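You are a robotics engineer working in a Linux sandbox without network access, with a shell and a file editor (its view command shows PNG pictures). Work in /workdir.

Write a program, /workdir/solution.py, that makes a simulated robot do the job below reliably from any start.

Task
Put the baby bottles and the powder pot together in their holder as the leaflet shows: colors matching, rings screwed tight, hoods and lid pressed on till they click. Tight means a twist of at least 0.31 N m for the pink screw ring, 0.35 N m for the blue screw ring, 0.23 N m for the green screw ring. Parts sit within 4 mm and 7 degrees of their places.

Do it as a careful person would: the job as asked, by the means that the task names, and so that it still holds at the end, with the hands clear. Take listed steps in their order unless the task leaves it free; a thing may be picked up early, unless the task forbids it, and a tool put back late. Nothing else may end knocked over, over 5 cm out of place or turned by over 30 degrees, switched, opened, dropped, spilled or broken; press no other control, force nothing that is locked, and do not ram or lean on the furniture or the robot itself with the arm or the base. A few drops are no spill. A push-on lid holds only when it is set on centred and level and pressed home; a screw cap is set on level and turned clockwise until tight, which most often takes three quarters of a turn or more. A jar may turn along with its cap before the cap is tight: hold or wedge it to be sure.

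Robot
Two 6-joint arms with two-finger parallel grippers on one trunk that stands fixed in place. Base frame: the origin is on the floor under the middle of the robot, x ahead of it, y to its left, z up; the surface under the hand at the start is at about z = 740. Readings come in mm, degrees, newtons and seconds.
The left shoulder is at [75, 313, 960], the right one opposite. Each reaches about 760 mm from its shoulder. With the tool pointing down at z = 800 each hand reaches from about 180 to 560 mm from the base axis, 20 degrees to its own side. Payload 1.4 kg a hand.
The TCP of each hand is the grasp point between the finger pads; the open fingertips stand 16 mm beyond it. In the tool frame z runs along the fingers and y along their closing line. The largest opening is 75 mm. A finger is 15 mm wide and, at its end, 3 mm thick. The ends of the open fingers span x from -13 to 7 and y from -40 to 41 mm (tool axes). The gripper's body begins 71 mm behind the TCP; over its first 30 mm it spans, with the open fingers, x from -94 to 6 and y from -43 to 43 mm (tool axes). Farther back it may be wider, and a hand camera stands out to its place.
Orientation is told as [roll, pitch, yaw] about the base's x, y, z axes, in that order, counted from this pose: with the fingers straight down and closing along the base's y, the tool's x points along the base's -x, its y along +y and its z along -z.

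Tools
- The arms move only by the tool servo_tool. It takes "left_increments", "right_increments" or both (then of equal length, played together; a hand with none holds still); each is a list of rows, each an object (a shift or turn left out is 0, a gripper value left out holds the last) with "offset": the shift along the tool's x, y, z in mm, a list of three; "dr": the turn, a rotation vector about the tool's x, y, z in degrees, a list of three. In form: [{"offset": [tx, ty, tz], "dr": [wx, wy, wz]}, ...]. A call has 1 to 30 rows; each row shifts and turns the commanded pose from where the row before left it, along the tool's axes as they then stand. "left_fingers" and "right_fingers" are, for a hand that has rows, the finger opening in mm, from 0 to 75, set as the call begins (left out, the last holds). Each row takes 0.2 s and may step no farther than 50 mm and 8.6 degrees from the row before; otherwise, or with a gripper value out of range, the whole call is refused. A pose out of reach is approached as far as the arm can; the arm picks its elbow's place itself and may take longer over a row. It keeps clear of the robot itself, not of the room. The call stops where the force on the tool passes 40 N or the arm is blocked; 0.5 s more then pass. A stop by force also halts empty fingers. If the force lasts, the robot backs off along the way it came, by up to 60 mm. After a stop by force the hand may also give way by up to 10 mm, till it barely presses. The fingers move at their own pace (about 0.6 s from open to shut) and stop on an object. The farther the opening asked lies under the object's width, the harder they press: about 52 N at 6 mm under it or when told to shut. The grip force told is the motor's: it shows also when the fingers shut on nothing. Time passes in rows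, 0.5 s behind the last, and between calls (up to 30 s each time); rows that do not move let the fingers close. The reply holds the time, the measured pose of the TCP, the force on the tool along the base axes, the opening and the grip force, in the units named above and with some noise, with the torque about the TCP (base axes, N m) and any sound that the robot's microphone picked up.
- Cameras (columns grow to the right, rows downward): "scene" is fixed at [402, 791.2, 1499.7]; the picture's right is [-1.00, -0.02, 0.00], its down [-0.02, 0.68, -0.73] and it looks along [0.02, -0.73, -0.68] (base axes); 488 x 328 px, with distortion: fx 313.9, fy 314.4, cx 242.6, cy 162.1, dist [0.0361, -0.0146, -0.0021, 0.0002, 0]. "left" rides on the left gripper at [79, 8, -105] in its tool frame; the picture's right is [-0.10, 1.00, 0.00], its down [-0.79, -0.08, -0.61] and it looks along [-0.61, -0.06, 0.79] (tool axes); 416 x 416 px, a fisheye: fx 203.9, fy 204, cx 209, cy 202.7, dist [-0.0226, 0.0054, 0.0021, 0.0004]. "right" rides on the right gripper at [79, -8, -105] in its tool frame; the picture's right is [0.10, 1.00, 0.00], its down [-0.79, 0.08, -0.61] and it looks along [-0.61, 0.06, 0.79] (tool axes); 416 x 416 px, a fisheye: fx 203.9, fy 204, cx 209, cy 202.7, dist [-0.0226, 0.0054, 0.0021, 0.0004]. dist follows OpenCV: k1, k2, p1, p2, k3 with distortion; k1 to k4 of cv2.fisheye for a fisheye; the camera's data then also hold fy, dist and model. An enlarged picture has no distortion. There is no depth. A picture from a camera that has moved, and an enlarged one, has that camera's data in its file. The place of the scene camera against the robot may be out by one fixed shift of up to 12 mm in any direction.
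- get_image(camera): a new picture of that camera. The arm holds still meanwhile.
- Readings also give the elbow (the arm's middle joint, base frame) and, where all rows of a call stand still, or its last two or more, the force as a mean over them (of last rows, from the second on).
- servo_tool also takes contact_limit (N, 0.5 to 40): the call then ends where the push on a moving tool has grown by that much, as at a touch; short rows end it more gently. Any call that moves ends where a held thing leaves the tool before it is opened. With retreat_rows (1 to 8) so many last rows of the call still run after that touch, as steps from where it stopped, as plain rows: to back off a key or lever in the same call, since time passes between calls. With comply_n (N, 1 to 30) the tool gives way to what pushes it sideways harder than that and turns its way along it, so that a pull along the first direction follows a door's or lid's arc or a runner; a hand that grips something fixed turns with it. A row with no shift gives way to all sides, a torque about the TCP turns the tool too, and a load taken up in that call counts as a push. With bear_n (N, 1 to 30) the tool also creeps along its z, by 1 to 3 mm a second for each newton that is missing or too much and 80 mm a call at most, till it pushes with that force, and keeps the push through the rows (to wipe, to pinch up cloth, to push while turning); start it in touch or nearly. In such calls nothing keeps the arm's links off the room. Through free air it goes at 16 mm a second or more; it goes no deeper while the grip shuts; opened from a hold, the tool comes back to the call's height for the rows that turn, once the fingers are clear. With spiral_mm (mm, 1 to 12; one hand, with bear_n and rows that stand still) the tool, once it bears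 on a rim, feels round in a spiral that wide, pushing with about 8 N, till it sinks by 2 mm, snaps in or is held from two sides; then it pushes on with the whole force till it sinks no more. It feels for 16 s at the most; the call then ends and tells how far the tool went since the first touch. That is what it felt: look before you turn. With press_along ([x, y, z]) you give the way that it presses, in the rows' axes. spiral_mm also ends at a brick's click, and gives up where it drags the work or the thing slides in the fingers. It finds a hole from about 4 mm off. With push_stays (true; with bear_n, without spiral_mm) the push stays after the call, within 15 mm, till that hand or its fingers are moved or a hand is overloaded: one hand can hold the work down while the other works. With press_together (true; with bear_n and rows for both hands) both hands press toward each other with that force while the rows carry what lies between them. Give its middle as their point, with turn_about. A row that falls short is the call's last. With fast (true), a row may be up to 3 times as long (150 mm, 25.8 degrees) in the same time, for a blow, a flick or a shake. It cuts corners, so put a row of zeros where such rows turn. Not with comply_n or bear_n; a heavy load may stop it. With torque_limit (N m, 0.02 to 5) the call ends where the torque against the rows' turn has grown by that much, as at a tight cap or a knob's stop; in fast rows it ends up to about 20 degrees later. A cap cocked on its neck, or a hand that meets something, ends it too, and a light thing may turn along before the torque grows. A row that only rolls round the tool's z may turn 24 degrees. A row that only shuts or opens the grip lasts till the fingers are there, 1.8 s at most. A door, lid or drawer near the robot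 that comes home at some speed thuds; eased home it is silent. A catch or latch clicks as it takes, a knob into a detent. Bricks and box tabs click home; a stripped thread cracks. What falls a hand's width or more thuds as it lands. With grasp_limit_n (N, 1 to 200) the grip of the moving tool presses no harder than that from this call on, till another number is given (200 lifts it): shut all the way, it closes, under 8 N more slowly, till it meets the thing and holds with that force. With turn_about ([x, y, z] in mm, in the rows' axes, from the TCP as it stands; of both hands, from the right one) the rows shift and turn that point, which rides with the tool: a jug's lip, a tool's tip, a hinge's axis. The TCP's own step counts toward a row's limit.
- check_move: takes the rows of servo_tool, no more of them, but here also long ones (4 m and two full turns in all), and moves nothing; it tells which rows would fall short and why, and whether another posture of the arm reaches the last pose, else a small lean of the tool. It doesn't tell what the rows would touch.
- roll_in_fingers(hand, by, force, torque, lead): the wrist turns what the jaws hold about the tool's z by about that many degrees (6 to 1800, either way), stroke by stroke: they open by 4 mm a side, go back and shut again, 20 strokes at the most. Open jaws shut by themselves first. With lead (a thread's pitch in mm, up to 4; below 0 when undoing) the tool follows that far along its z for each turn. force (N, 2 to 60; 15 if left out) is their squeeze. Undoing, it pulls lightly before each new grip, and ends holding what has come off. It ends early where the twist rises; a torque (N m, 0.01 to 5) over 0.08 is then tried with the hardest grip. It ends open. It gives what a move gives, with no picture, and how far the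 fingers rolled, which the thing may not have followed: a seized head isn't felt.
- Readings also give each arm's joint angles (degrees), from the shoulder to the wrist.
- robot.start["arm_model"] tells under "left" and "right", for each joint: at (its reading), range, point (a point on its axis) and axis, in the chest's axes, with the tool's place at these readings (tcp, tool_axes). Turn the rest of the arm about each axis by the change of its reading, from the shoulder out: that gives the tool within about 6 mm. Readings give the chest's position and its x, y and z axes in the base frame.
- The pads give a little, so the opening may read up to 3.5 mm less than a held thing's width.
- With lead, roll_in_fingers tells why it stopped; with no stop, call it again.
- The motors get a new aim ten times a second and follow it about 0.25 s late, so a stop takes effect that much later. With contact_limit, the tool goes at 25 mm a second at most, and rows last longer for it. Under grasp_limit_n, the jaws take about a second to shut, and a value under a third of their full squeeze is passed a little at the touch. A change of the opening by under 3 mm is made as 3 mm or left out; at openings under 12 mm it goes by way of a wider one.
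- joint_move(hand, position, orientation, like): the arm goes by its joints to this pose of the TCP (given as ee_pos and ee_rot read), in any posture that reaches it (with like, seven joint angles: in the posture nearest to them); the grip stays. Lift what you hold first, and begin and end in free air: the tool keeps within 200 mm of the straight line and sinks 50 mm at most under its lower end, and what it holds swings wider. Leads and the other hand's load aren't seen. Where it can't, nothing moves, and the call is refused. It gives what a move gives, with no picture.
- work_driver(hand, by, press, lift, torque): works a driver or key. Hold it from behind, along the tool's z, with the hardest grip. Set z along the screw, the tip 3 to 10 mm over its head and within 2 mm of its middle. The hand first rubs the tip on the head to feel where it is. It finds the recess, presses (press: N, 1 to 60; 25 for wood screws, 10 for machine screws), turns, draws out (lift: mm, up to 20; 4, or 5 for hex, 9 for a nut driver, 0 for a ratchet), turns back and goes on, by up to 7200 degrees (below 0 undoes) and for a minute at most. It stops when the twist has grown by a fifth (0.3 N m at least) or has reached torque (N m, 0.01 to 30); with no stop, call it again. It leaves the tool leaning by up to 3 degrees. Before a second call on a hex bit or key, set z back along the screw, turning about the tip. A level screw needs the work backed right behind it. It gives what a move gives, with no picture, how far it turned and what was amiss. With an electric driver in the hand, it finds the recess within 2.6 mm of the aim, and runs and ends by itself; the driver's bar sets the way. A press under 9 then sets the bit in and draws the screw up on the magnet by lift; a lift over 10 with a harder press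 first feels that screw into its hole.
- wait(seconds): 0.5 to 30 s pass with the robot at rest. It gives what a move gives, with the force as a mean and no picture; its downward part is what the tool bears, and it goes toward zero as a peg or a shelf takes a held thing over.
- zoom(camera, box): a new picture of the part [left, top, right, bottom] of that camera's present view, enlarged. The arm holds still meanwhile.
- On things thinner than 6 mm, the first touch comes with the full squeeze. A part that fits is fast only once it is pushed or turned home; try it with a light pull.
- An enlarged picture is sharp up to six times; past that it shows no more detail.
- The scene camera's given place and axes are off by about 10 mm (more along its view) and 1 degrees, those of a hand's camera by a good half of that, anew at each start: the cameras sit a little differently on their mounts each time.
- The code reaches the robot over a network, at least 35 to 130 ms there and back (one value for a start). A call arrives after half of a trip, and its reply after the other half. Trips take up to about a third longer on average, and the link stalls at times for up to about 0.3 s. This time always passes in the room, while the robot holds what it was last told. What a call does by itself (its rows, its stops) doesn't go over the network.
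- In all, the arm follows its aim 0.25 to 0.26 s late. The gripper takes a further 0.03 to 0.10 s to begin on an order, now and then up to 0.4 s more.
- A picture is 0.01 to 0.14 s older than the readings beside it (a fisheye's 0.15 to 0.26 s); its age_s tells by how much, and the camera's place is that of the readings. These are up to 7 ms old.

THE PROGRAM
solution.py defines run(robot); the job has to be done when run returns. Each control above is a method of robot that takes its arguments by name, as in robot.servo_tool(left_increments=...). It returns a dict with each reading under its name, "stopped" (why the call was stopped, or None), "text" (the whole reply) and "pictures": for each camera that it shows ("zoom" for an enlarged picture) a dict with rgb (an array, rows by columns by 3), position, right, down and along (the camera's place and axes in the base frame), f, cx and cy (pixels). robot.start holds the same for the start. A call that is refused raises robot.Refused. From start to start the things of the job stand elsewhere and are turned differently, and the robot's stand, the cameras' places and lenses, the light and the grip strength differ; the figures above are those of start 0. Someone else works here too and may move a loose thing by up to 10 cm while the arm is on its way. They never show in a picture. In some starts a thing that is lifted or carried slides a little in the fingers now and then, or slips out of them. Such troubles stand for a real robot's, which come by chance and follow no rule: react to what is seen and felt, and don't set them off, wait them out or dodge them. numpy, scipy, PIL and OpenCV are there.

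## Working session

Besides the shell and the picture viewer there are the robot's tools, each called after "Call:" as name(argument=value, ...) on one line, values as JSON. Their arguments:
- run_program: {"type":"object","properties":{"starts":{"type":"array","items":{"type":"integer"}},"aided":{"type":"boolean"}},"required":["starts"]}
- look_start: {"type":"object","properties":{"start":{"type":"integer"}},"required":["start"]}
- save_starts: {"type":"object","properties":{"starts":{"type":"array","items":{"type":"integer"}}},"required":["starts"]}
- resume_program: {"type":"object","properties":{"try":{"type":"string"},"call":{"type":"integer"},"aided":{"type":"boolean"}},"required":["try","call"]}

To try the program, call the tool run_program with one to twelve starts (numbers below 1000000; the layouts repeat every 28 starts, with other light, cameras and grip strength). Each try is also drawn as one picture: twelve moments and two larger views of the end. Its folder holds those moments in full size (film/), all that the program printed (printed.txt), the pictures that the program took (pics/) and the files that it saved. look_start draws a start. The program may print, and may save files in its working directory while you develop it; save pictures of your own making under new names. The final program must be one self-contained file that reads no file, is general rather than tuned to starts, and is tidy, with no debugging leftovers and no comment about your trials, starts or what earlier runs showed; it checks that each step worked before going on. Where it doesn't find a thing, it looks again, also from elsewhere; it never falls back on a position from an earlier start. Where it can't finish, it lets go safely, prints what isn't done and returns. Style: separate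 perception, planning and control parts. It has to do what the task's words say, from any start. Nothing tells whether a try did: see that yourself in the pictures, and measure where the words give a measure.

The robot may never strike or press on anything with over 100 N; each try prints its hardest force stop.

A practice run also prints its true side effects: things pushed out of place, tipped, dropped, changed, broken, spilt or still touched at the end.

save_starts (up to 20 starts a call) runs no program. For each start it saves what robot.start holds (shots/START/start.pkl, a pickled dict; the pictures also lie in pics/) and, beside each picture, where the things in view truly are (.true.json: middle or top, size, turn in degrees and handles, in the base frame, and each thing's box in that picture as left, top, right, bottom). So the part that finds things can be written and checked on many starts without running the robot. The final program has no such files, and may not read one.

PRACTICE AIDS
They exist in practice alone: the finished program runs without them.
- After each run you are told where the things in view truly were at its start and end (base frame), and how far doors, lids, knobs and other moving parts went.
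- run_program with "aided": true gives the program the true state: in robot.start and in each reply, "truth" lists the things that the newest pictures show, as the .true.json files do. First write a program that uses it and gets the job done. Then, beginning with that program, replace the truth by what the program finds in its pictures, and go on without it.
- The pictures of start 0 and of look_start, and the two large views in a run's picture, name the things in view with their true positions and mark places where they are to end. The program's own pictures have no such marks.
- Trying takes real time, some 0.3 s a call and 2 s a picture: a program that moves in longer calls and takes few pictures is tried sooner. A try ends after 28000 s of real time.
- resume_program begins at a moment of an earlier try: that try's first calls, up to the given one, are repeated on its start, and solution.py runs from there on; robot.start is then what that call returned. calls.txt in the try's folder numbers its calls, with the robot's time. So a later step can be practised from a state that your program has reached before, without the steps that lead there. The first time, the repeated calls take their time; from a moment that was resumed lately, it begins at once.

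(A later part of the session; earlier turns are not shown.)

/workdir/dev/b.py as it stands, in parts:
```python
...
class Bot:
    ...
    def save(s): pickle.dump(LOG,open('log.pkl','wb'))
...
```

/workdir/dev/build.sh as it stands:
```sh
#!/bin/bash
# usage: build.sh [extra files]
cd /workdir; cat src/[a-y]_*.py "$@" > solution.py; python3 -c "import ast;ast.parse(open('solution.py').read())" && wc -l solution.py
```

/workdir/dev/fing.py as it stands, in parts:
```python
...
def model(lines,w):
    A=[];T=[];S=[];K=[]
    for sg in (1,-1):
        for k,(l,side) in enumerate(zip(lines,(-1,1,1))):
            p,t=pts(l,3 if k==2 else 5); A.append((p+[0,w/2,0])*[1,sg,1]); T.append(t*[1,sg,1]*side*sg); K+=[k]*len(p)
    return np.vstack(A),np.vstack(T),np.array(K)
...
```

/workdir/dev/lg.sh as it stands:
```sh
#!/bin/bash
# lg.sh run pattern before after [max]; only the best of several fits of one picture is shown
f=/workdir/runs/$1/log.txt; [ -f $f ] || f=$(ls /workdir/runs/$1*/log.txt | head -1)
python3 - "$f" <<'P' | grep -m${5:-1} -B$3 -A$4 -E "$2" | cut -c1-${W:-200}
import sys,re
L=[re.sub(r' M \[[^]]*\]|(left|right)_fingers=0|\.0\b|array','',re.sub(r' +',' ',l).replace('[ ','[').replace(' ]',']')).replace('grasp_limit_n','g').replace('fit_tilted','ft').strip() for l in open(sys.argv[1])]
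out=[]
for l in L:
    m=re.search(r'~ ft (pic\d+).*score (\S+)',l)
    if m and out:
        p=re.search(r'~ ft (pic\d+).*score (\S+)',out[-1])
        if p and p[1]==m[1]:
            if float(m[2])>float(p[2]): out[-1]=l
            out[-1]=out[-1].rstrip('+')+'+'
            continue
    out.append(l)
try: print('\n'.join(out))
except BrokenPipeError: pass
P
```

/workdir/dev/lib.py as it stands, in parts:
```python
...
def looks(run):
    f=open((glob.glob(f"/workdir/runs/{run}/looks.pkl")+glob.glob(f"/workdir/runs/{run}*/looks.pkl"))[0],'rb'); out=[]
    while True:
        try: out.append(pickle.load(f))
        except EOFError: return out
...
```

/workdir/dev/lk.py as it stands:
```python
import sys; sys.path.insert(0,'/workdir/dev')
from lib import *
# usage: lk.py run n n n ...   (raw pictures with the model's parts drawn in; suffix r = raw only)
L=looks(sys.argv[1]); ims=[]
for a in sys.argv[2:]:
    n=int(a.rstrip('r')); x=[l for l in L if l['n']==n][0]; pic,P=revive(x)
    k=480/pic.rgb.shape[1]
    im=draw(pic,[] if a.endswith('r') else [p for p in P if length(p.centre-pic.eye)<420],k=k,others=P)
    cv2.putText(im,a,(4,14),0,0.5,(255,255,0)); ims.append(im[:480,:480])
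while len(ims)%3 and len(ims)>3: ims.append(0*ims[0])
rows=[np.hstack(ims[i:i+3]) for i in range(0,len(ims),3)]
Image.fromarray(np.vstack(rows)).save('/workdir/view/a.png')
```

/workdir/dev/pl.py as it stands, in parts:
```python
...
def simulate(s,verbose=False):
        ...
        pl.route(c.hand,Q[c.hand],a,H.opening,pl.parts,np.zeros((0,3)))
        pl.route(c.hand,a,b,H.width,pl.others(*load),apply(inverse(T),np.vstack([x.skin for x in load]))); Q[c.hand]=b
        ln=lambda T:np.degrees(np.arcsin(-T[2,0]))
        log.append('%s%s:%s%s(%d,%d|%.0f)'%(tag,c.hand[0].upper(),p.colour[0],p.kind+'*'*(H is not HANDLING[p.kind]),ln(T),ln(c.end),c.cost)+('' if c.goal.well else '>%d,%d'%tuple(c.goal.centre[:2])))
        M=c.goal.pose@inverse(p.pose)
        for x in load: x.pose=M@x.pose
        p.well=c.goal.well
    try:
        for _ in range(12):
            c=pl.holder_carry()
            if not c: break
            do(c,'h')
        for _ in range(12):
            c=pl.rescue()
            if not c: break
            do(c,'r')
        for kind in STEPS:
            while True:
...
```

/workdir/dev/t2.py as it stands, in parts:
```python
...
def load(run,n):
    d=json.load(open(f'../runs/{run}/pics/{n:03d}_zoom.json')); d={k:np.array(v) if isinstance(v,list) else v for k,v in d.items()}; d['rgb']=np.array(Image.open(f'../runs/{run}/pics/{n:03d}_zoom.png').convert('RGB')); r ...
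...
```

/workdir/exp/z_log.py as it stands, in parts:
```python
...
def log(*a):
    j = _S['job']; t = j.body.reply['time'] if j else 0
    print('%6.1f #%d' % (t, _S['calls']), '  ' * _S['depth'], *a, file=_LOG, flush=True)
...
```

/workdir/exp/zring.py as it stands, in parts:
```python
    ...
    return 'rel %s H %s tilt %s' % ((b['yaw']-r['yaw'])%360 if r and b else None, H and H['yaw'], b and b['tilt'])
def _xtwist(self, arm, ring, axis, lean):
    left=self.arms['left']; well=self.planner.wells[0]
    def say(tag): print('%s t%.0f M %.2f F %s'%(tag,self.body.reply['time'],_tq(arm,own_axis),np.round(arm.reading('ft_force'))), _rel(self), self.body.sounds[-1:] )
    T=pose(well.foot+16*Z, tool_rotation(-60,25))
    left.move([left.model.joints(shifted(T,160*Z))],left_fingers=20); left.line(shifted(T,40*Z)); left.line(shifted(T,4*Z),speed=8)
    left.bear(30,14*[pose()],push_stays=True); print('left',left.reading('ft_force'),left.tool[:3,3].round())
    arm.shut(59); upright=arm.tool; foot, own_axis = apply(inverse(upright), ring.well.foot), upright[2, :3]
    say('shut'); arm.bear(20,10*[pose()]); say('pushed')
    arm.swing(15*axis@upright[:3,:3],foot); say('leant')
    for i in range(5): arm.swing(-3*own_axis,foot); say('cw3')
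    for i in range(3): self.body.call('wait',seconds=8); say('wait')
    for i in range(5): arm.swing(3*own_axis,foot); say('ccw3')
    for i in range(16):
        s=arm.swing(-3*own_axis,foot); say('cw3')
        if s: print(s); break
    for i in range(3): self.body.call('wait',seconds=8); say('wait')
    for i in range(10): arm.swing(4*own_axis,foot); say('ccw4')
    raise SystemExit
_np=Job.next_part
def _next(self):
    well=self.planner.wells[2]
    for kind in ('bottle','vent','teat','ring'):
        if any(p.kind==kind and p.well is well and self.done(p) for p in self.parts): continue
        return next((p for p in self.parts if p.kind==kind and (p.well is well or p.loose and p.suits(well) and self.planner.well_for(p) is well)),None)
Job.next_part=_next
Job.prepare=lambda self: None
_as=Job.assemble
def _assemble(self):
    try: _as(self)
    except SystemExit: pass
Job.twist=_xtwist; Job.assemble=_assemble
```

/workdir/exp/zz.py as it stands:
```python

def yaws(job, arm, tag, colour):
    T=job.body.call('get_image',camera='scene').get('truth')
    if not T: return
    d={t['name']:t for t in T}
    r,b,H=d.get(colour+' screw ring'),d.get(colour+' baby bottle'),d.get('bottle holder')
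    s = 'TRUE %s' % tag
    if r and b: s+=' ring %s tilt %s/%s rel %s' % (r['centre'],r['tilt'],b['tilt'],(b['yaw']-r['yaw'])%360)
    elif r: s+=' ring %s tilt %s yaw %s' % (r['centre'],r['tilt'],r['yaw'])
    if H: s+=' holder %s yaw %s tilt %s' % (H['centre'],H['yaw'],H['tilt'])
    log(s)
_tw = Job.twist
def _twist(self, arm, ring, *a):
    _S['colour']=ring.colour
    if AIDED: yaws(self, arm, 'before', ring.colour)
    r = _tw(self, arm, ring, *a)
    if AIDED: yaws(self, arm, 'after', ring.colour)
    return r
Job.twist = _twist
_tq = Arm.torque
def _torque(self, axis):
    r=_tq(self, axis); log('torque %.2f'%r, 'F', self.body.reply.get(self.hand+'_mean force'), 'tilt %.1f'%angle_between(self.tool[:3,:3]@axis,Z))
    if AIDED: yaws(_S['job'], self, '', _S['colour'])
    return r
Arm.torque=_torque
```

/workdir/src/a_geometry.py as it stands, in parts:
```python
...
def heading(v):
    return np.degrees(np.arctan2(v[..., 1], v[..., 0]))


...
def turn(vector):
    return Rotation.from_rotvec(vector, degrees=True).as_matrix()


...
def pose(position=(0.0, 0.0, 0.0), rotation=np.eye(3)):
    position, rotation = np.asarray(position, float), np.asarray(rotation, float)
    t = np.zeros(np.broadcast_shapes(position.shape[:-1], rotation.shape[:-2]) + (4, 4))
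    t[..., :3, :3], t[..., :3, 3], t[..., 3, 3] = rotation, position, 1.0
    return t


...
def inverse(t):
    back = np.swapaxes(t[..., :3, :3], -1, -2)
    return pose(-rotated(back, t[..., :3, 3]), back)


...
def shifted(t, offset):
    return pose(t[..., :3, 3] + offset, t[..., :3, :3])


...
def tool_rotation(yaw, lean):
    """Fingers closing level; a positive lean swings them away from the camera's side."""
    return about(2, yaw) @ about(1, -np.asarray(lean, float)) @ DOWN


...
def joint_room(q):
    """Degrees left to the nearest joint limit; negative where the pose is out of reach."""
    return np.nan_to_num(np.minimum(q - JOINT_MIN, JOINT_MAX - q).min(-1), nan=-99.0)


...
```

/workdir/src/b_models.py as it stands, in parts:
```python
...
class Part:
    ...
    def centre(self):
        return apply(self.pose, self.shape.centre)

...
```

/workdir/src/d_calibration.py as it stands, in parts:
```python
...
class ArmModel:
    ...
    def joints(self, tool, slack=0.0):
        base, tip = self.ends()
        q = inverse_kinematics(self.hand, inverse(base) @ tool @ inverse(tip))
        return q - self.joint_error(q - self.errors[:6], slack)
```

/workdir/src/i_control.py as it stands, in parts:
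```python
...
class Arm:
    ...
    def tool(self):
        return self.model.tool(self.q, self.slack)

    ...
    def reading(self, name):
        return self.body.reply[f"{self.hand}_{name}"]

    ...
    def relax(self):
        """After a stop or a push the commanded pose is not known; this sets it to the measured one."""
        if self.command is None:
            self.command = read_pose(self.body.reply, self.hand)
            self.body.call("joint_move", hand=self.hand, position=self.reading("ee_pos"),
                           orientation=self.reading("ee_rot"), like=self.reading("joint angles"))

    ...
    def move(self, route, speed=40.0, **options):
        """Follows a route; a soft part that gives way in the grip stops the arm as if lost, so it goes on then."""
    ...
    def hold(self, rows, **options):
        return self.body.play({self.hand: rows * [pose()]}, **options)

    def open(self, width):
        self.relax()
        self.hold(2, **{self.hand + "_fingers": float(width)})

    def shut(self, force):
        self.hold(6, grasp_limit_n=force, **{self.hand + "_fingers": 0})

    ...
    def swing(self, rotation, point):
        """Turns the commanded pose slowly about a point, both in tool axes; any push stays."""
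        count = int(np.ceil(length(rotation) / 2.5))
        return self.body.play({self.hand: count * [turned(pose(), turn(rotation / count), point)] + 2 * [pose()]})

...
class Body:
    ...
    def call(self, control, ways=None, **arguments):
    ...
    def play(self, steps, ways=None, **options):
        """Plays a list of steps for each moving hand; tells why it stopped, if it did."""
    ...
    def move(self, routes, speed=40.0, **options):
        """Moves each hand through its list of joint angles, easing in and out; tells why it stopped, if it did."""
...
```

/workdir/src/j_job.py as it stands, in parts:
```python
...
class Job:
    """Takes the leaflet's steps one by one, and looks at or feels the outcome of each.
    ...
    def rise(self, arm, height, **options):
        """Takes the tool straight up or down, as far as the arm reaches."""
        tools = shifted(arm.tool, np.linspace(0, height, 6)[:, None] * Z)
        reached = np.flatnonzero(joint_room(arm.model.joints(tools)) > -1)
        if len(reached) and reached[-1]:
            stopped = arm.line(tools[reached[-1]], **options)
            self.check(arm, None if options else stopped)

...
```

```bash
cd /workdir; python3 - <<'E'
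s=open('/workdir/exp/zring.py').read()
i=s.index('def _xtwist'); j=s.index('_np=Job.next_part')
s=s[:i]+'''def _xtwist(self, arm, ring, axis, lean):
    left=self.arms['left']; out=open('ring.txt','w')
    def rel():
        T=self.body.call('get_image',camera='scene').get('truth'); d={t['name']:t for t in T}
        r,b=d.get('green screw ring'),d.get('green baby bottle')
        if not (r and b):
            T=self.body.call('get_image',camera='left').get('truth'); d={t['name']:t for t in T}; r,b=d.get('green screw ring'),d.get('green baby bottle')
        return '%.0f'%((b['yaw']-r['yaw'])%360) if r and b else '?'
    def say(): a,b=arm.reading('ft_torque')[2],left.reading('ft_torque')[2]; print('%s:%.2f/%.2f'%(rel(),a,-b),end=' ',file=out,flush=True); return a
    def line(t): print('\\n'+t,end=' ',file=out,flush=True)
    arm.shut(59); self.rise(arm,60)
    spot=np.array([400,-20,990.]); T=pose(spot,tool_rotation(-50,0))
    arm.line(shifted(arm.tool,(990-arm.tool[2,3])*Z)); arm.move([arm.model.joints(T)]); arm.centre(np.zeros(3),spot,1.0)
    G=pose(spot-[0,0,82],tool_rotation(-43,72))@pose(-8*Z); print('room',joint_room(left.model.joints(G)))
    left.move([left.model.joints(G@pose(-75*Z))],left_fingers=75); left.line(G,speed=10); left.shut(59); print('left',left.opening)
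    down=arm.tool[2,:3]
    def step(d): arm.swing(-d*down,np.zeros(3)); return say()
    def rest(n):
        arm.hold(3,right_fingers=66); line('open'); say()
        for i in range(n): self.body.call('wait',seconds=10); say()
        arm.shut(59)
    line('held'); say(); line('ccw')
    for i in range(8): step(-4)
    line('cw')
    for i in range(24):
        if step(3)>0.42: break
    rest(2); line('cw')
    for i in range(20):
        if step(2)>0.8: break
    line('hold')
    for i in range(2): self.body.call('wait',seconds=10); say()
    rest(3); line('ccw')
    for i in range(16): step(-3)
    line('limit'); s=self.body.play({'right':30*[pose(rotation=turn(-2.5*down))]},torque_limit=0.35); say(); print(s,file=out); arm.relax(); rest(1); line('cw')
    for i in range(22):
        if step(3)>1.6: break
    rest(2); print(self.body.sounds,file=out)
    raise SystemExit
'''+s[j:]
open('/workdir/exp/zring.py','w').write(s)
E
dev/build.sh exp/z_log.py exp/zz.py exp/zring.py
```

```text
2706 solution.py
```

Call:
run_program(starts=[20], aided=true)

```text
start 20: the program ran to its end; ended at 537 s after 347 calls; force stops 0; side effects: none; picture: runs/041_start20/film.png
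truly, at the start (base frame, mm): bottle holder middle [393.0, -203.0, 757.0], turned -89.0 degrees; pink baby bottle middle [376.0, 174.0, 796.0], turned -142.0 degrees; vent tube middle [565.0, -282.0, 752.0], turned -114.0 degrees; rubber teat middle [244.0, -109.0, 758.0], turned 109.0 degrees; blue baby bottle middle [345.0, 16.0, 796.0], turned -98.0 degrees; vent tube middle [441.0, -524.0, 756.0], turned -123.0 degrees; rubber teat middle [389.0, -434.0, 758.0], turned 12.0 degrees; green baby bottle middle [290.0, 112.0, 796.0], turned -101.0 degrees; vent tube middle [564.0, -497.0, 752.0], turned -172.0 degrees; rubber teat middle [321.0, -574.0, 758.0], turned -122.0 degrees; milk powder pot middle [515.0, -174.0, 770.0], turned 19.0 degrees; pink screw ring middle [595.0, -593.0, 751.0], turned 151.0 degrees; pink bottle hood middle [523.0, 172.0, 762.0], turned -131.0 degrees; blue screw ring middle [308.0, -444.0, 751.0], turned 37.0 degrees; blue bottle hood middle [266.0, 12.0, 762.0], turned -115.0 degrees; green screw ring middle [272.0, -333.0, 751.0], turned 86.0 degrees
truly, at the end (base frame, mm): bottle holder middle [393.0, -203.0, 757.0], turned -89.0 degrees; pink baby bottle middle [376.0, 174.0, 796.0], turned -142.0 degrees; vent tube middle [565.0, -282.0, 752.0], turned -114.0 degrees; rubber teat middle [244.0, -109.0, 758.0], turned 109.0 degrees; blue baby bottle middle [345.0, 16.0, 796.0], turned -98.0 degrees; rubber teat middle [389.0, -434.0, 758.0], turned 12.0 degrees; green baby bottle middle [538.0, 73.0, 766.0], turned 148.0 degrees; vent tube middle [564.0, -497.0, 752.0], turned -172.0 degrees; rubber teat middle [579.0, 140.0, 766.0], turned -32.0 degrees; milk powder pot middle [515.0, -174.0, 770.0], turned 19.0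 degrees; pink screw ring middle [595.0, -593.0, 751.0], turned 151.0 degrees; pink bottle hood middle [523.0, 172.0, 762.0], turned -131.0 degrees; blue screw ring middle [308.0, -444.0, 751.0], turned 37.0 degrees; blue bottle hood middle [266.0, 12.0, 762.0], turned -115.0 degrees; green screw ring middle [568.0, 121.0, 766.0], turned -32.0 degrees; green bottle hood middle [497.0, -40.0, 762.0], turned 10.0 degrees
room 35.43114074275087
left 49.3
Not done: yellow lid, green hood, pink hood, green ring, blue ring, pink ring, teal vent, teal vent, amber teat, cream pot, pink bottle, blue hood, amber teat, blue bottle
time 537 calls 347 cpu 61
```

```bash
cd /workdir; cat $(ls -d runs/04*_start20 | tail -1)/ring.txt | sed 's/0\././g'
```

```text
held 45:.01/-.00 
ccw 45:-.04/-.00 45:-.09/-.02 45:-.06/-.01 45:-.05/-.02 45:-.04/-.06 45:-.04/-.03 45:-.07/-.06 45:-.06/-.05 
cw 45:.08/.02 45:.17/.13 45:.33/.27 45:.43/.37 
open 45:.02/.03 46:-.01/.01 46:.03/.02 
cw 46:.38/.31 45:.44/.34 45:.47/.42 45:.57/.50 45:.03/-.02 45:.00/-.05 45:.01/-.00 45:.03/-.01 46:.01/-.00 45:.01/-.00 45:.03/-.00 46:-.01/.02 46:.01/.01 46:.03/.04 46:-.02/-.00 46:.01/-.00 46:.00/-.05 45:.00/-.00 45:.01/-.02 46:.01/.03 
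hold 46:.03/.04 46:.02/-.00 
open 178:-.02/-.01 180:.00/-.02 180:.03/-.01 180:.01/-.01 
ccw 180:-.01/-.00 180:-.02/.04 180:.02/-.03 180:-.05/.03 180:-.02/.02 180:-.03/-.01 180:-.02/-.01 180:-.02/-.03 180:-.03/.01 180:.01/.02 180:-.02/.03 180:-.01/-.01 180:-.02/-.05 180:-.05/-.00 180:-.04/-.01 180:.05/-.01 
limit 180:.03/-.01 None

open 180:.01/-.02 180:.00/.02 
cw 180:.02/.02 180:-.02/-.03 180:.02/-.00 180:.02/.01 180:.01/.03 180:.01/.01 180:.03/-.00 180:.05/.02 180:.00/-.01 180:-.01/-.00 180:-.02/-.00 180:.01/-.01 180:.01/.01 180:.03/-.00 180:-.02/-.01 180:-.04/.01 180:.00/.02 180:.04/-.03 180:.00/-.00 180:.02/-.00 180:.00/-.03 180:-.01/.01 
open 180:-.01/-.02 180:-.02/-.01 180:-.03/.02 []
```

```bash
cd /workdir; ls runs/041_start20/film; tail -22 runs/041_start20/log.txt | cut -c1-210; python3 - <<'E'
from PIL import Image
import glob
fs=sorted(glob.glob('/workdir/runs/041_start20/film/*.png'))
print(Image.open(fs[0]).size)
E
```

```text
00_0s.png
01_316s.png
02_369s.png
03_436s.png
04_449s.png
05_461s.png
06_489s.png
07_495s.png
08_500s.png
09_506s.png
10_512s.png
11_537s.png
 223.5 #136    screw R arr(19, 4, 4)
 225.9 #137      . r 6 grasp_limit_n=45 right_fingers=0 T[ 389.  -248.4  866. ] yaw 129 lean 0 F [0.45, 0.33, 1.5] M [-0.02, 0.07, 0.01] w 51.2   
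 232.3 #138      . r 29 bear_n=16 T[ 389.4 -246.9  861.9] yaw -48 lean 1 F [0.9, -1.7, 17.7] M [-0.37, 0.32, 0.05] w 51.2   
 240.0 #141    screw R arr(19, 4, 4)
 242.2 #142      . r 6 grasp_limit_n=45 right_fingers=0 T[ 387.7 -245.6  867.2] yaw 130 lean 0 F [1.41, 0.92, 0.2] M [-0.02, 0.04, 0.0] w 51.5   
 248.7 #143      . r 30 bear_n=16 T[ 390.5 -247.7  863.7] yaw -49 lean 1 F [0.5, -2.4, 17.1] M [-0.21, 0.42, 0.03] w 51.5   
 256.4 #146    screw R arr(19, 4, 4)
 258.6 #147      . r 6 grasp_limit_n=45 right_fingers=0 T[ 387.1 -246.2  866.4] yaw 130 lean 0 F [0.94, 0.37, 0.35] M [0.0, 0.06, -0.02] w 51.5   
 265.0 #148      . r 29 bear_n=16 T[ 390.7 -247.5  863. ] yaw -49 lean 1 F [1.2, -2.1, 17.2] M [-0.21, 0.43, 0.03] w 51.5   
 272.8 #151    screw R arr(19, 4, 4)
 275.0 #152      . r 6 grasp_limit_n=45 right_fingers=0 T[ 388.4 -245.9  867. ] yaw 130 lean 0 F [0.84, 0.29, 0.09] M [-0.02, 0.03, -0.02] w 51.5   
 281.3 #153      . r 29 bear_n=16 T[ 389.3 -248.6  865.4] yaw -48 lean 1 F [0.3, -1.7, 15.8] M [-0.29, 0.41, 0.15] w 51.5   
 292.5 #159    . r 6 grasp_limit_n=59 right_fingers=0 T[ 387.9 -247.6  867. ] yaw 9 lean 0 F [-0.1, -0.09, 0.88] M [-0.09, 0.0, 0.05] w 50.9   
 298.6 #162    SHORT {'right': array([ 0.1, -0.2,  0.4, -7.4, -0. , -0.3])} {'right': array([34. , 44.9, 39.7, 87.5, 89.5, 83.3])}
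 304.9 #167    centre [-24.9 -15.5  -0.7] -> [ 2.2  2.5 33.6] 5
 314.6 #171    . l 6 grasp_limit_n=59 left_fingers=0 T[388.7  -8.6 910.6] yaw -42 lean 72 F [-1.24, 1.29, 0.27] M [-0.02, 0.01, 0.0] w 49.3   
 356.1 #203    . r 6 grasp_limit_n=59 right_fingers=0 T[396.6 -24.  958.6] yaw -60 lean 0 F [0.54, -0.32, 0.04] M [-0.04, -0.01, 0.14] w 51.2   
 363.0 #212    . r 3  T[409.  -35.5 955.3] yaw -71 lean 3 F [4.2, 0.23, 0.52] M [0.01, 0.01, 0.03] w 51.2  stopped in row 3 (left hand): the held thing left the tool; the comman 
 437.9 #256    . r 6 grasp_limit_n=59 right_fingers=0 T[411.5 -41.5 951.6] yaw -85 lean 2 F [-0.34, -0.3, -0.45] M [-0.01, -0.03, 0.01] w 0.0   
 465.3 #289    . r 30 torque_limit=0.35 T[410.6 -43.6 949.6] yaw -85 lean 1 F [1.9, 0.6, 0.4] M [-0.03, 0.03, 0.03] w 0.0   
 480.5 #296    . r 6 grasp_limit_n=59 right_fingers=0 T[410.  -43.8 948.9] yaw -85 lean 1 F [-0.95, -0.41, -0.57] M [0.01, 0.0, 0.0] w 0.0   
 536.7 #347    . r 6 grasp_limit_n=59 right_fingers=0 T[433.5 -91.8 945.4] yaw -96 lean -3 F [0.3, 0.42, -0.12] M [0.0, -0.03, 0.02] w 0.0   
(640, 400)
```

View /workdir/runs/041_start20/film.png

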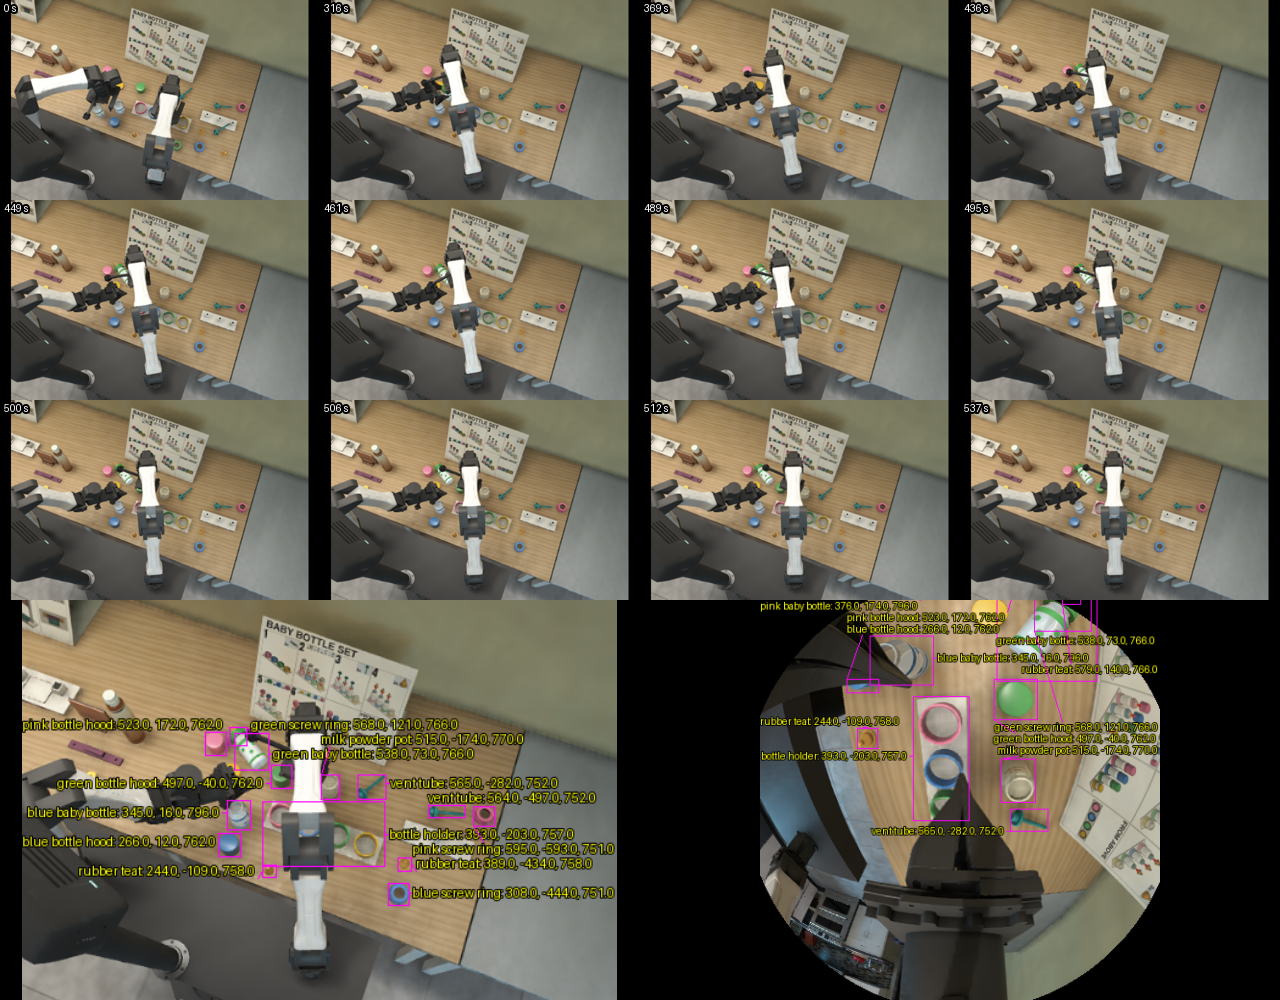

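```bash
cd /workdir; python3 - <<'E'
s=open('/workdir/exp/zring.py').read()
a=s.index("    spot=np.array"); b=s.index("    down=arm.tool")
s=s[:a]+'''    inside=inverse(arm.tool)@pose(shifted(ring.pose,60*Z)[:3,3]); lean0=np.degrees(np.arcsin(-arm.tool[2,0]))
    spot=np.array([385,-60,945.]); T=pose(spot,tool_rotation(-20,lean0))
    arm.line(shifted(arm.tool,(945-arm.tool[2,3])*Z)); arm.move([arm.model.joints(T)]); print('right q',arm.q.round(),arm.tool[:3,3].round())
    G=pose(arm.tool[:3,3]-[0,0,80],tool_rotation(-48,78))@pose(-1*Z); print('room',joint_room(left.model.joints(G)))
    left.move([left.model.joints(G@pose(-75*Z))],left_fingers=75); left.line(G,speed=10); left.shut(200); print('left',left.opening)
'''+s[b:]
s=s.replace("print('%s:%.2f/%.2f'%(rel(),a,-b)","print('%s:%.2f/%.2f'%(rel(),a,-b)+'y%d'%heading(-arm.tool[:3,0])*(_S['calls']%6<2)")
s=s.replace("for i in range(8): step(-4)","for i in range(10): step(-4)")
s=s.replace("if step(2)>0.8: break","if step(2)>0.7: break").replace("range(20):\n        if step(2)","range(12):\n        if step(2)")
s=s.replace("for i in range(16): step(-3)","for i in range(12): step(-3)").replace("range(22):\n        if step(3)>1.6","range(14):\n        if step(3)>1.6")
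open('/workdir/exp/zring.py','w').write(s)
E
dev/build.sh exp/z_log.py exp/zz.py exp/zring.py
```

```text
2707 solution.py
```

Call:
run_program(starts=[20], aided=true)

```text
start 20: the program ran to its end; ended at 570 s after 321 calls; force stops 0; side effects: none; picture: runs/042_start20/film.png
truly, at the start (base frame, mm): bottle holder middle [393.0, -203.0, 757.0], turned -89.0 degrees; pink baby bottle middle [376.0, 174.0, 796.0], turned -142.0 degrees; vent tube middle [565.0, -282.0, 752.0], turned -114.0 degrees; rubber teat middle [244.0, -109.0, 758.0], turned 109.0 degrees; blue baby bottle middle [345.0, 16.0, 796.0], turned -98.0 degrees; vent tube middle [441.0, -524.0, 756.0], turned -123.0 degrees; rubber teat middle [389.0, -434.0, 758.0], turned 12.0 degrees; green baby bottle middle [290.0, 112.0, 796.0], turned -101.0 degrees; vent tube middle [564.0, -497.0, 752.0], turned -172.0 degrees; rubber teat middle [321.0, -574.0, 758.0], turned -122.0 degrees; milk powder pot middle [515.0, -174.0, 770.0], turned 19.0 degrees; pink screw ring middle [595.0, -593.0, 751.0], turned 151.0 degrees; pink bottle hood middle [523.0, 172.0, 762.0], turned -131.0 degrees; blue screw ring middle [308.0, -444.0, 751.0], turned 37.0 degrees; blue bottle hood middle [266.0, 12.0, 762.0], turned -115.0 degrees; green screw ring middle [272.0, -333.0, 751.0], turned 86.0 degrees
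truly, at the end (base frame, mm): bottle holder middle [393.0, -203.0, 757.0], turned -89.0 degrees; pink baby bottle middle [376.0, 174.0, 796.0], turned -142.0 degrees; vent tube middle [565.0, -282.0, 752.0], turned -114.0 degrees; rubber teat middle [244.0, -109.0, 758.0], turned 109.0 degrees; blue baby bottle middle [345.0, 16.0, 796.0], turned -98.0 degrees; rubber teat middle [389.0, -434.0, 758.0], turned 12.0 degrees; green baby bottle middle [387.0, -56.0, 830.0], turned 138.0 degrees; vent tube middle [564.0, -497.0, 752.0], turned -172.0 degrees; rubber teat middle [387.0, -57.0, 909.0], turned 116.0 degrees; milk powder pot middle [515.0, -174.0, 770.0], turned 19.0 degrees; pink screw ring middle [595.0, -593.0, 751.0], turned 151.0 degrees; pink bottle hood middle [523.0, 172.0, 762.0], turned -131.0 degrees; blue screw ring middle [308.0, -444.0, 751.0], turned 37.0 degrees; blue bottle hood middle [266.0, 12.0, 762.0], turned -115.0 degrees; green screw ring middle [387.0, -56.0, 886.0], turned 100.0 degrees; green bottle hood middle [497.0, -40.0, 762.0], turned 10.0 degrees
right q [32. 37. 63. 79. 89. 51.] [386. -63. 943.]
room 20.729091390196075
left 51.5
green ring: a call was refused (it found no way there; nothing moved)
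withdraw: the left arm was stopped
green ring: the green ring is not where it was seen before
green ring: there is no way to take it
green ring: there is no way to take it
green ring: there is no way to take it
green ring: there is no way to take it
green ring: there is no way to take it
green ring: there is no way to take it
Not done: yellow lid, green hood, pink hood, blue ring, pink ring, teal vent, teal vent, cream pot, amber teat, amber teat, blue hood, pink bottle, blue bottle, green ring
time 570 calls 320 cpu 94
```

```bash
cd /workdir; d=$(ls -d runs/04*_start20 | tail -1); cat $d/ring.txt | sed 's/0\././g'; grep "bear_n=16" $d/log.txt | sed -E 's/.*(T\[.*M \[[^]]*\]).*/\1/'
```

```text
held 43:.08/.05y-19 
ccw 42:-.27/-.18 42:-.47/-.40 42:-.67/-.64y-14 42:-1.01/-.95 41:-.83/-.81 41:-1.17/-1.13y-5 41:-1.39/-1.35 41:-1.57/-1.52 40:-1.32/-1.34y5 40:-.71/-.79 
cw 40:-.40/-.46 40:-.23/-.25y13 40:.06/-.05 40:.28/.21 40:.55/.48y9 
open 40:.11/.09 40:.04/.02 40:.04/-.01y5 
cw 39:.20/.19 40:.48/.37y5 40:.60/.54 40:.79/.70 
hold 40:.76/.73y3 39:.75/.68 
open 40:.04/.06 39:.02/.02y-1 39:.04/.03 39:.03/.03 
ccw 40:-.16/-.05y-1 40:-.38/-.35 40:-.62/-.55 40:-.76/-.69y2 39:-.92/-.86 39:-.97/-.87 39:-1.08/-1.01y9 39:-.89/-.91 38:-1.10/-1.03 39:-1.23/-1.20y17 38:-1.28/-1.27 37:-1.28/-1.22 
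limit 38:.03/.06y17 stopped in row 9 (right hand): the torque grew by the amount asked; the commanded pose is now the measured one
T[ 390.9 -247.6  862.7] yaw -49 lean 1 F [0.0, -1.2, 15.3] M [-0.26, 0.33, 0.02]
T[ 391.  -248.   863.8] yaw -49 lean 1 F [1.3, -2.1, 17.9] M [-0.28, 0.42, 0.1]
T[ 390.7 -248.4  864.7] yaw -49 lean 1 F [0.2, -1.7, 16.9] M [-0.26, 0.33, 0.07]
T[ 390.7 -248.1  864.8] yaw -48 lean 1 F [-0.1, -2.1, 17.9] M [-0.17, 0.42, 0.17]
```

```bash
cd /workdir; ls runs/042_start20/film | tr '\n' ' '; python3 - <<'E'
from PIL import Image
import glob
fs=sorted(glob.glob('/workdir/runs/042_start20/pics/*scene.png')); print(len(fs),[f[-13:-10] for f in fs[:6]])
ims=[Image.open(fs[i]).crop((200,60,330,210)).resize((520,600),Image.LANCZOS) for i in (2,11)]
o=Image.new('RGB',(1040,600)); [o.paste(m,(520*i,0)) for i,m in enumerate(ims)]; o.save('/workdir/view/a.png')
E
```

```text
00_0s.png 01_99s.png 02_165s.png 03_292s.png 04_309s.png 05_337s.png 06_373s.png 07_399s.png 08_407s.png 09_438s.png 10_489s.png 11_570s.png 43 ['000', '186', '188', '190', '192', '194']
```

View /workdir/view/a.png

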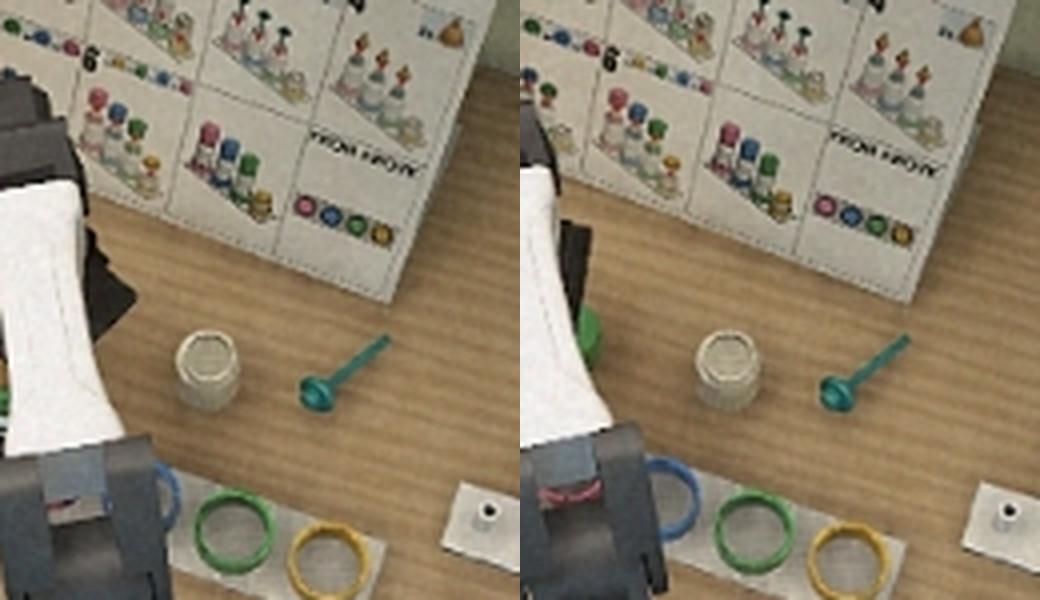

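```bash
cd /workdir; cat > /tmp/t.py <<'E'
import sys,pickle,re
run,c=sys.argv[1:3]
f=open(f'/workdir/runs/{run}/looks.pkl','rb'); L=[]
while True:
    try: L.append(pickle.load(f))
    except Exception: break
T={}
for l in open(f'/workdir/runs/{run}/log.txt'):
    m=re.match(r' *([\d.]+) #.*pic(\d+)',l)
    if m: T.setdefault(int(m[2]),float(m[1]))
last=None
for l in L:
    d={t['name']:t for t in l['truth'] or []}; r,b,H,h=d.get(c+' screw ring'),d.get(c+' baby bottle'),d.get('bottle holder'),d.get(c+' bottle hood')
    if r and b and r['centre'][2]>850 and abs(r['centre'][0]-b['centre'][0])<30:
        v=(r['yaw'],b['yaw'],H and H['yaw'],b['tilt'],r['foot_top_z'][0], h and h['centre'][2]>800 and (h['yaw'],h['centre'][2]))
        if v[:2]!=last: print(l['n'],T.get(l['n']),'ring/bottle/holder/tilt/z/hood',v)
        last=v[:2]
E
python3 /tmp/t.py 037_start2 blue; python3 /tmp/t.py 037_start20 pink; W=150 dev/lg.sh 037_start20 "take . Carry\(\w+ pink hood.*seat" 0 44 1 2>/dev/null | grep -v "look_at_held\|overlap\|sight_seat\|lower_on\|centre"
```

```text
109 None ring/bottle/holder/tilt/z/hood (-58.0, 60.0, -60.0, 0, 924.0, False)
112 646.7 ring/bottle/holder/tilt/z/hood (-58.0, 58.0, -60.0, 0, 856.0, False)
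115 761.4 ring/bottle/holder/tilt/z/hood (-75.0, -75.0, -65.0, 0, 849.0, False)
123 899.8 ring/bottle/holder/tilt/z/hood (-75.0, -78.0, -70.0, 0, 849.0, False)
125 1014.5 ring/bottle/holder/tilt/z/hood (-66.0, -85.0, -77.0, 0, 849.0, False)
128 None ring/bottle/holder/tilt/z/hood (-61.0, -89.0, -82.0, 0, 849.0, False)
135 918.4 ring/bottle/holder/tilt/z/hood (151.0, -157.0, -104.0, 0, 926.0, False)
142 None ring/bottle/holder/tilt/z/hood (143.0, 74.0, -105.0, 0, 849.0, False)
157 None ring/bottle/holder/tilt/z/hood (144.0, 74.0, -105.0, 0, 849.0, (-147.0, 936.0))
160 None ring/bottle/holder/tilt/z/hood (146.0, 75.0, -105.0, 0, 849.0, (-147.0, 952.0))
163 1240.6 ring/bottle/holder/tilt/z/hood (148.0, 75.0, -105.0, 0, 849.0, (-153.0, 887.0))
186 None ring/bottle/holder/tilt/z/hood (149.0, 76.0, -105.0, 0, 849.0, (-151.0, 942.0))
189 1342.6 ring/bottle/holder/tilt/z/hood (162.0, 75.0, -105.0, 0, 849.0, (-116.0, 887.0))
192 None ring/bottle/holder/tilt/z/hood (162.0, 76.0, -105.0, 0, 849.0, (-115.0, 958.0))
195 1397.3 ring/bottle/holder/tilt/z/hood (160.0, 75.0, -105.0, 0, 849.0, (-89.0, 886.0))
1113.5 #657 take L Carry(left pink hood@[518.8 171.5 770.]/0 lean 30 -> seat [458. -95. 893.] lean 30 cost 3.4)
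1128.8 #663 ~ judge pic153 Sight 0.93 pink hood@[521.8 171.7 773.3]/0 d[3. 0.2 3.3] [pink bottle hood [523, 172, 762] yaw -131 tilt 0 z[740, 785]]
1134.1 #666 . l 6 g=59  T[519.4 172.1 771.4] yaw -9 lean 30 F [-0.76, 0.14, 0.16] w 44.2
1135.7 #667 take -> True
1135.7 #667 seat L pink well@[457.7 -95.3 768.]/0
1139.3 #670 ~ ft pic155 pink hood@[460.3 -88.8 958.5]/2 d[0.6 4.3 2.5] score 0.58 [pink bottle hood [465, -96, 944] yaw -151 tilt 1 z[921, 967]]+
1139.3 #671 ~ fit_parts pic156 ['bottle', 'vent', 'teat', 'ring'] Fit q0.74 s0.81 d[-1.4 1.7 3.6]
1146.6 #676 . l 5 contact_limit=16 T[457.7 -96.3 904.7] yaw -28 lean 33 F [0.4, -0.2, 3.5] w 50.6
1148.3 #677 . l 6 bear_n=5 T[457. -96.7 904.5] yaw -28 lean 34 F [0.12, -0.48, 5.32] w 50.6
1165.3 #678 . l 4 bear_n=8 spiral_mm=4 T[457. -97.4 904.] yaw -27 lean 39 F [-1.57, 1.01, 8.35] w 50.6 {'the left tool went since the first touch': [0
1165.3 #678 lowered [5.1 -4.4 12.3]
1169.4 #683 ~ ft pic158 pink hood@[459.8 -94.4 950.8]/1 d[-0.4 -3.5 -0.] score 0.65 [pink bottle hood [465, -98, 936] yaw -147 tilt 2 z[913, 959]]
1169.4 #684 ~ fit_parts pic159 ['bottle', 'vent', 'teat', 'ring'] Fit q0.79 s0.81 d[1.2 0.5 4.2]
1174.6 #687 . l 5 contact_limit=16 T[458.8 -95.3 904.5] yaw -23 lean 34 F [1.3, -2, 3] w 50.6
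1176.4 #688 . l 6 bear_n=5 T[458.8 -95.2 904.2] yaw -23 lean 34 F [1.23, -2.11, 5.1] w 50.6
1193.4 #689 . l 4 bear_n=8 spiral_mm=4 T[456. -96.5 903.8] yaw -21 lean 40 F [-1.73, 1.36, 8.09] w 50.6 {'the left tool went since the first touch': [
1193.4 #689 lowered [-0. -5.2 11.8]
1197.7 #694 ~ ft pic161 pink hood@[504.4 -68.7 962.8]/0 d[0.4 -0.4 -0.3] score 0.65 [pink bottle hood [510, -73, 952] yaw -147 tilt 3 z[928, 976]]
1197.7 #695 ~ fit_parts pic162 ['bottle', 'vent', 'teat', 'ring'] Fit q0.78 s0.83 d[-1. 1.8 0.8]
1209.1 #702 . l 5 contact_limit=16 T[457.8 -91.1 896.1] yaw -23 lean 34 F [1.6, -1.8, 5.7] w 50.6
1210.8 #703 . l 6 bear_n=5 T[457.6 -91.3 895.5] yaw -23 lean 34 F [-0.06, -0.2, 5.72] w 50.6
```

```bash
cd /workdir/dev; OMP_NUM_THREADS=1 python3 lk.py 037_start20 155 155r 158 161 156 2>&1 | tail -3; python3 -c "
from PIL import Image; print(Image.open('/workdir/view/a.png').size)"
```

```text
(1440, 960)
```

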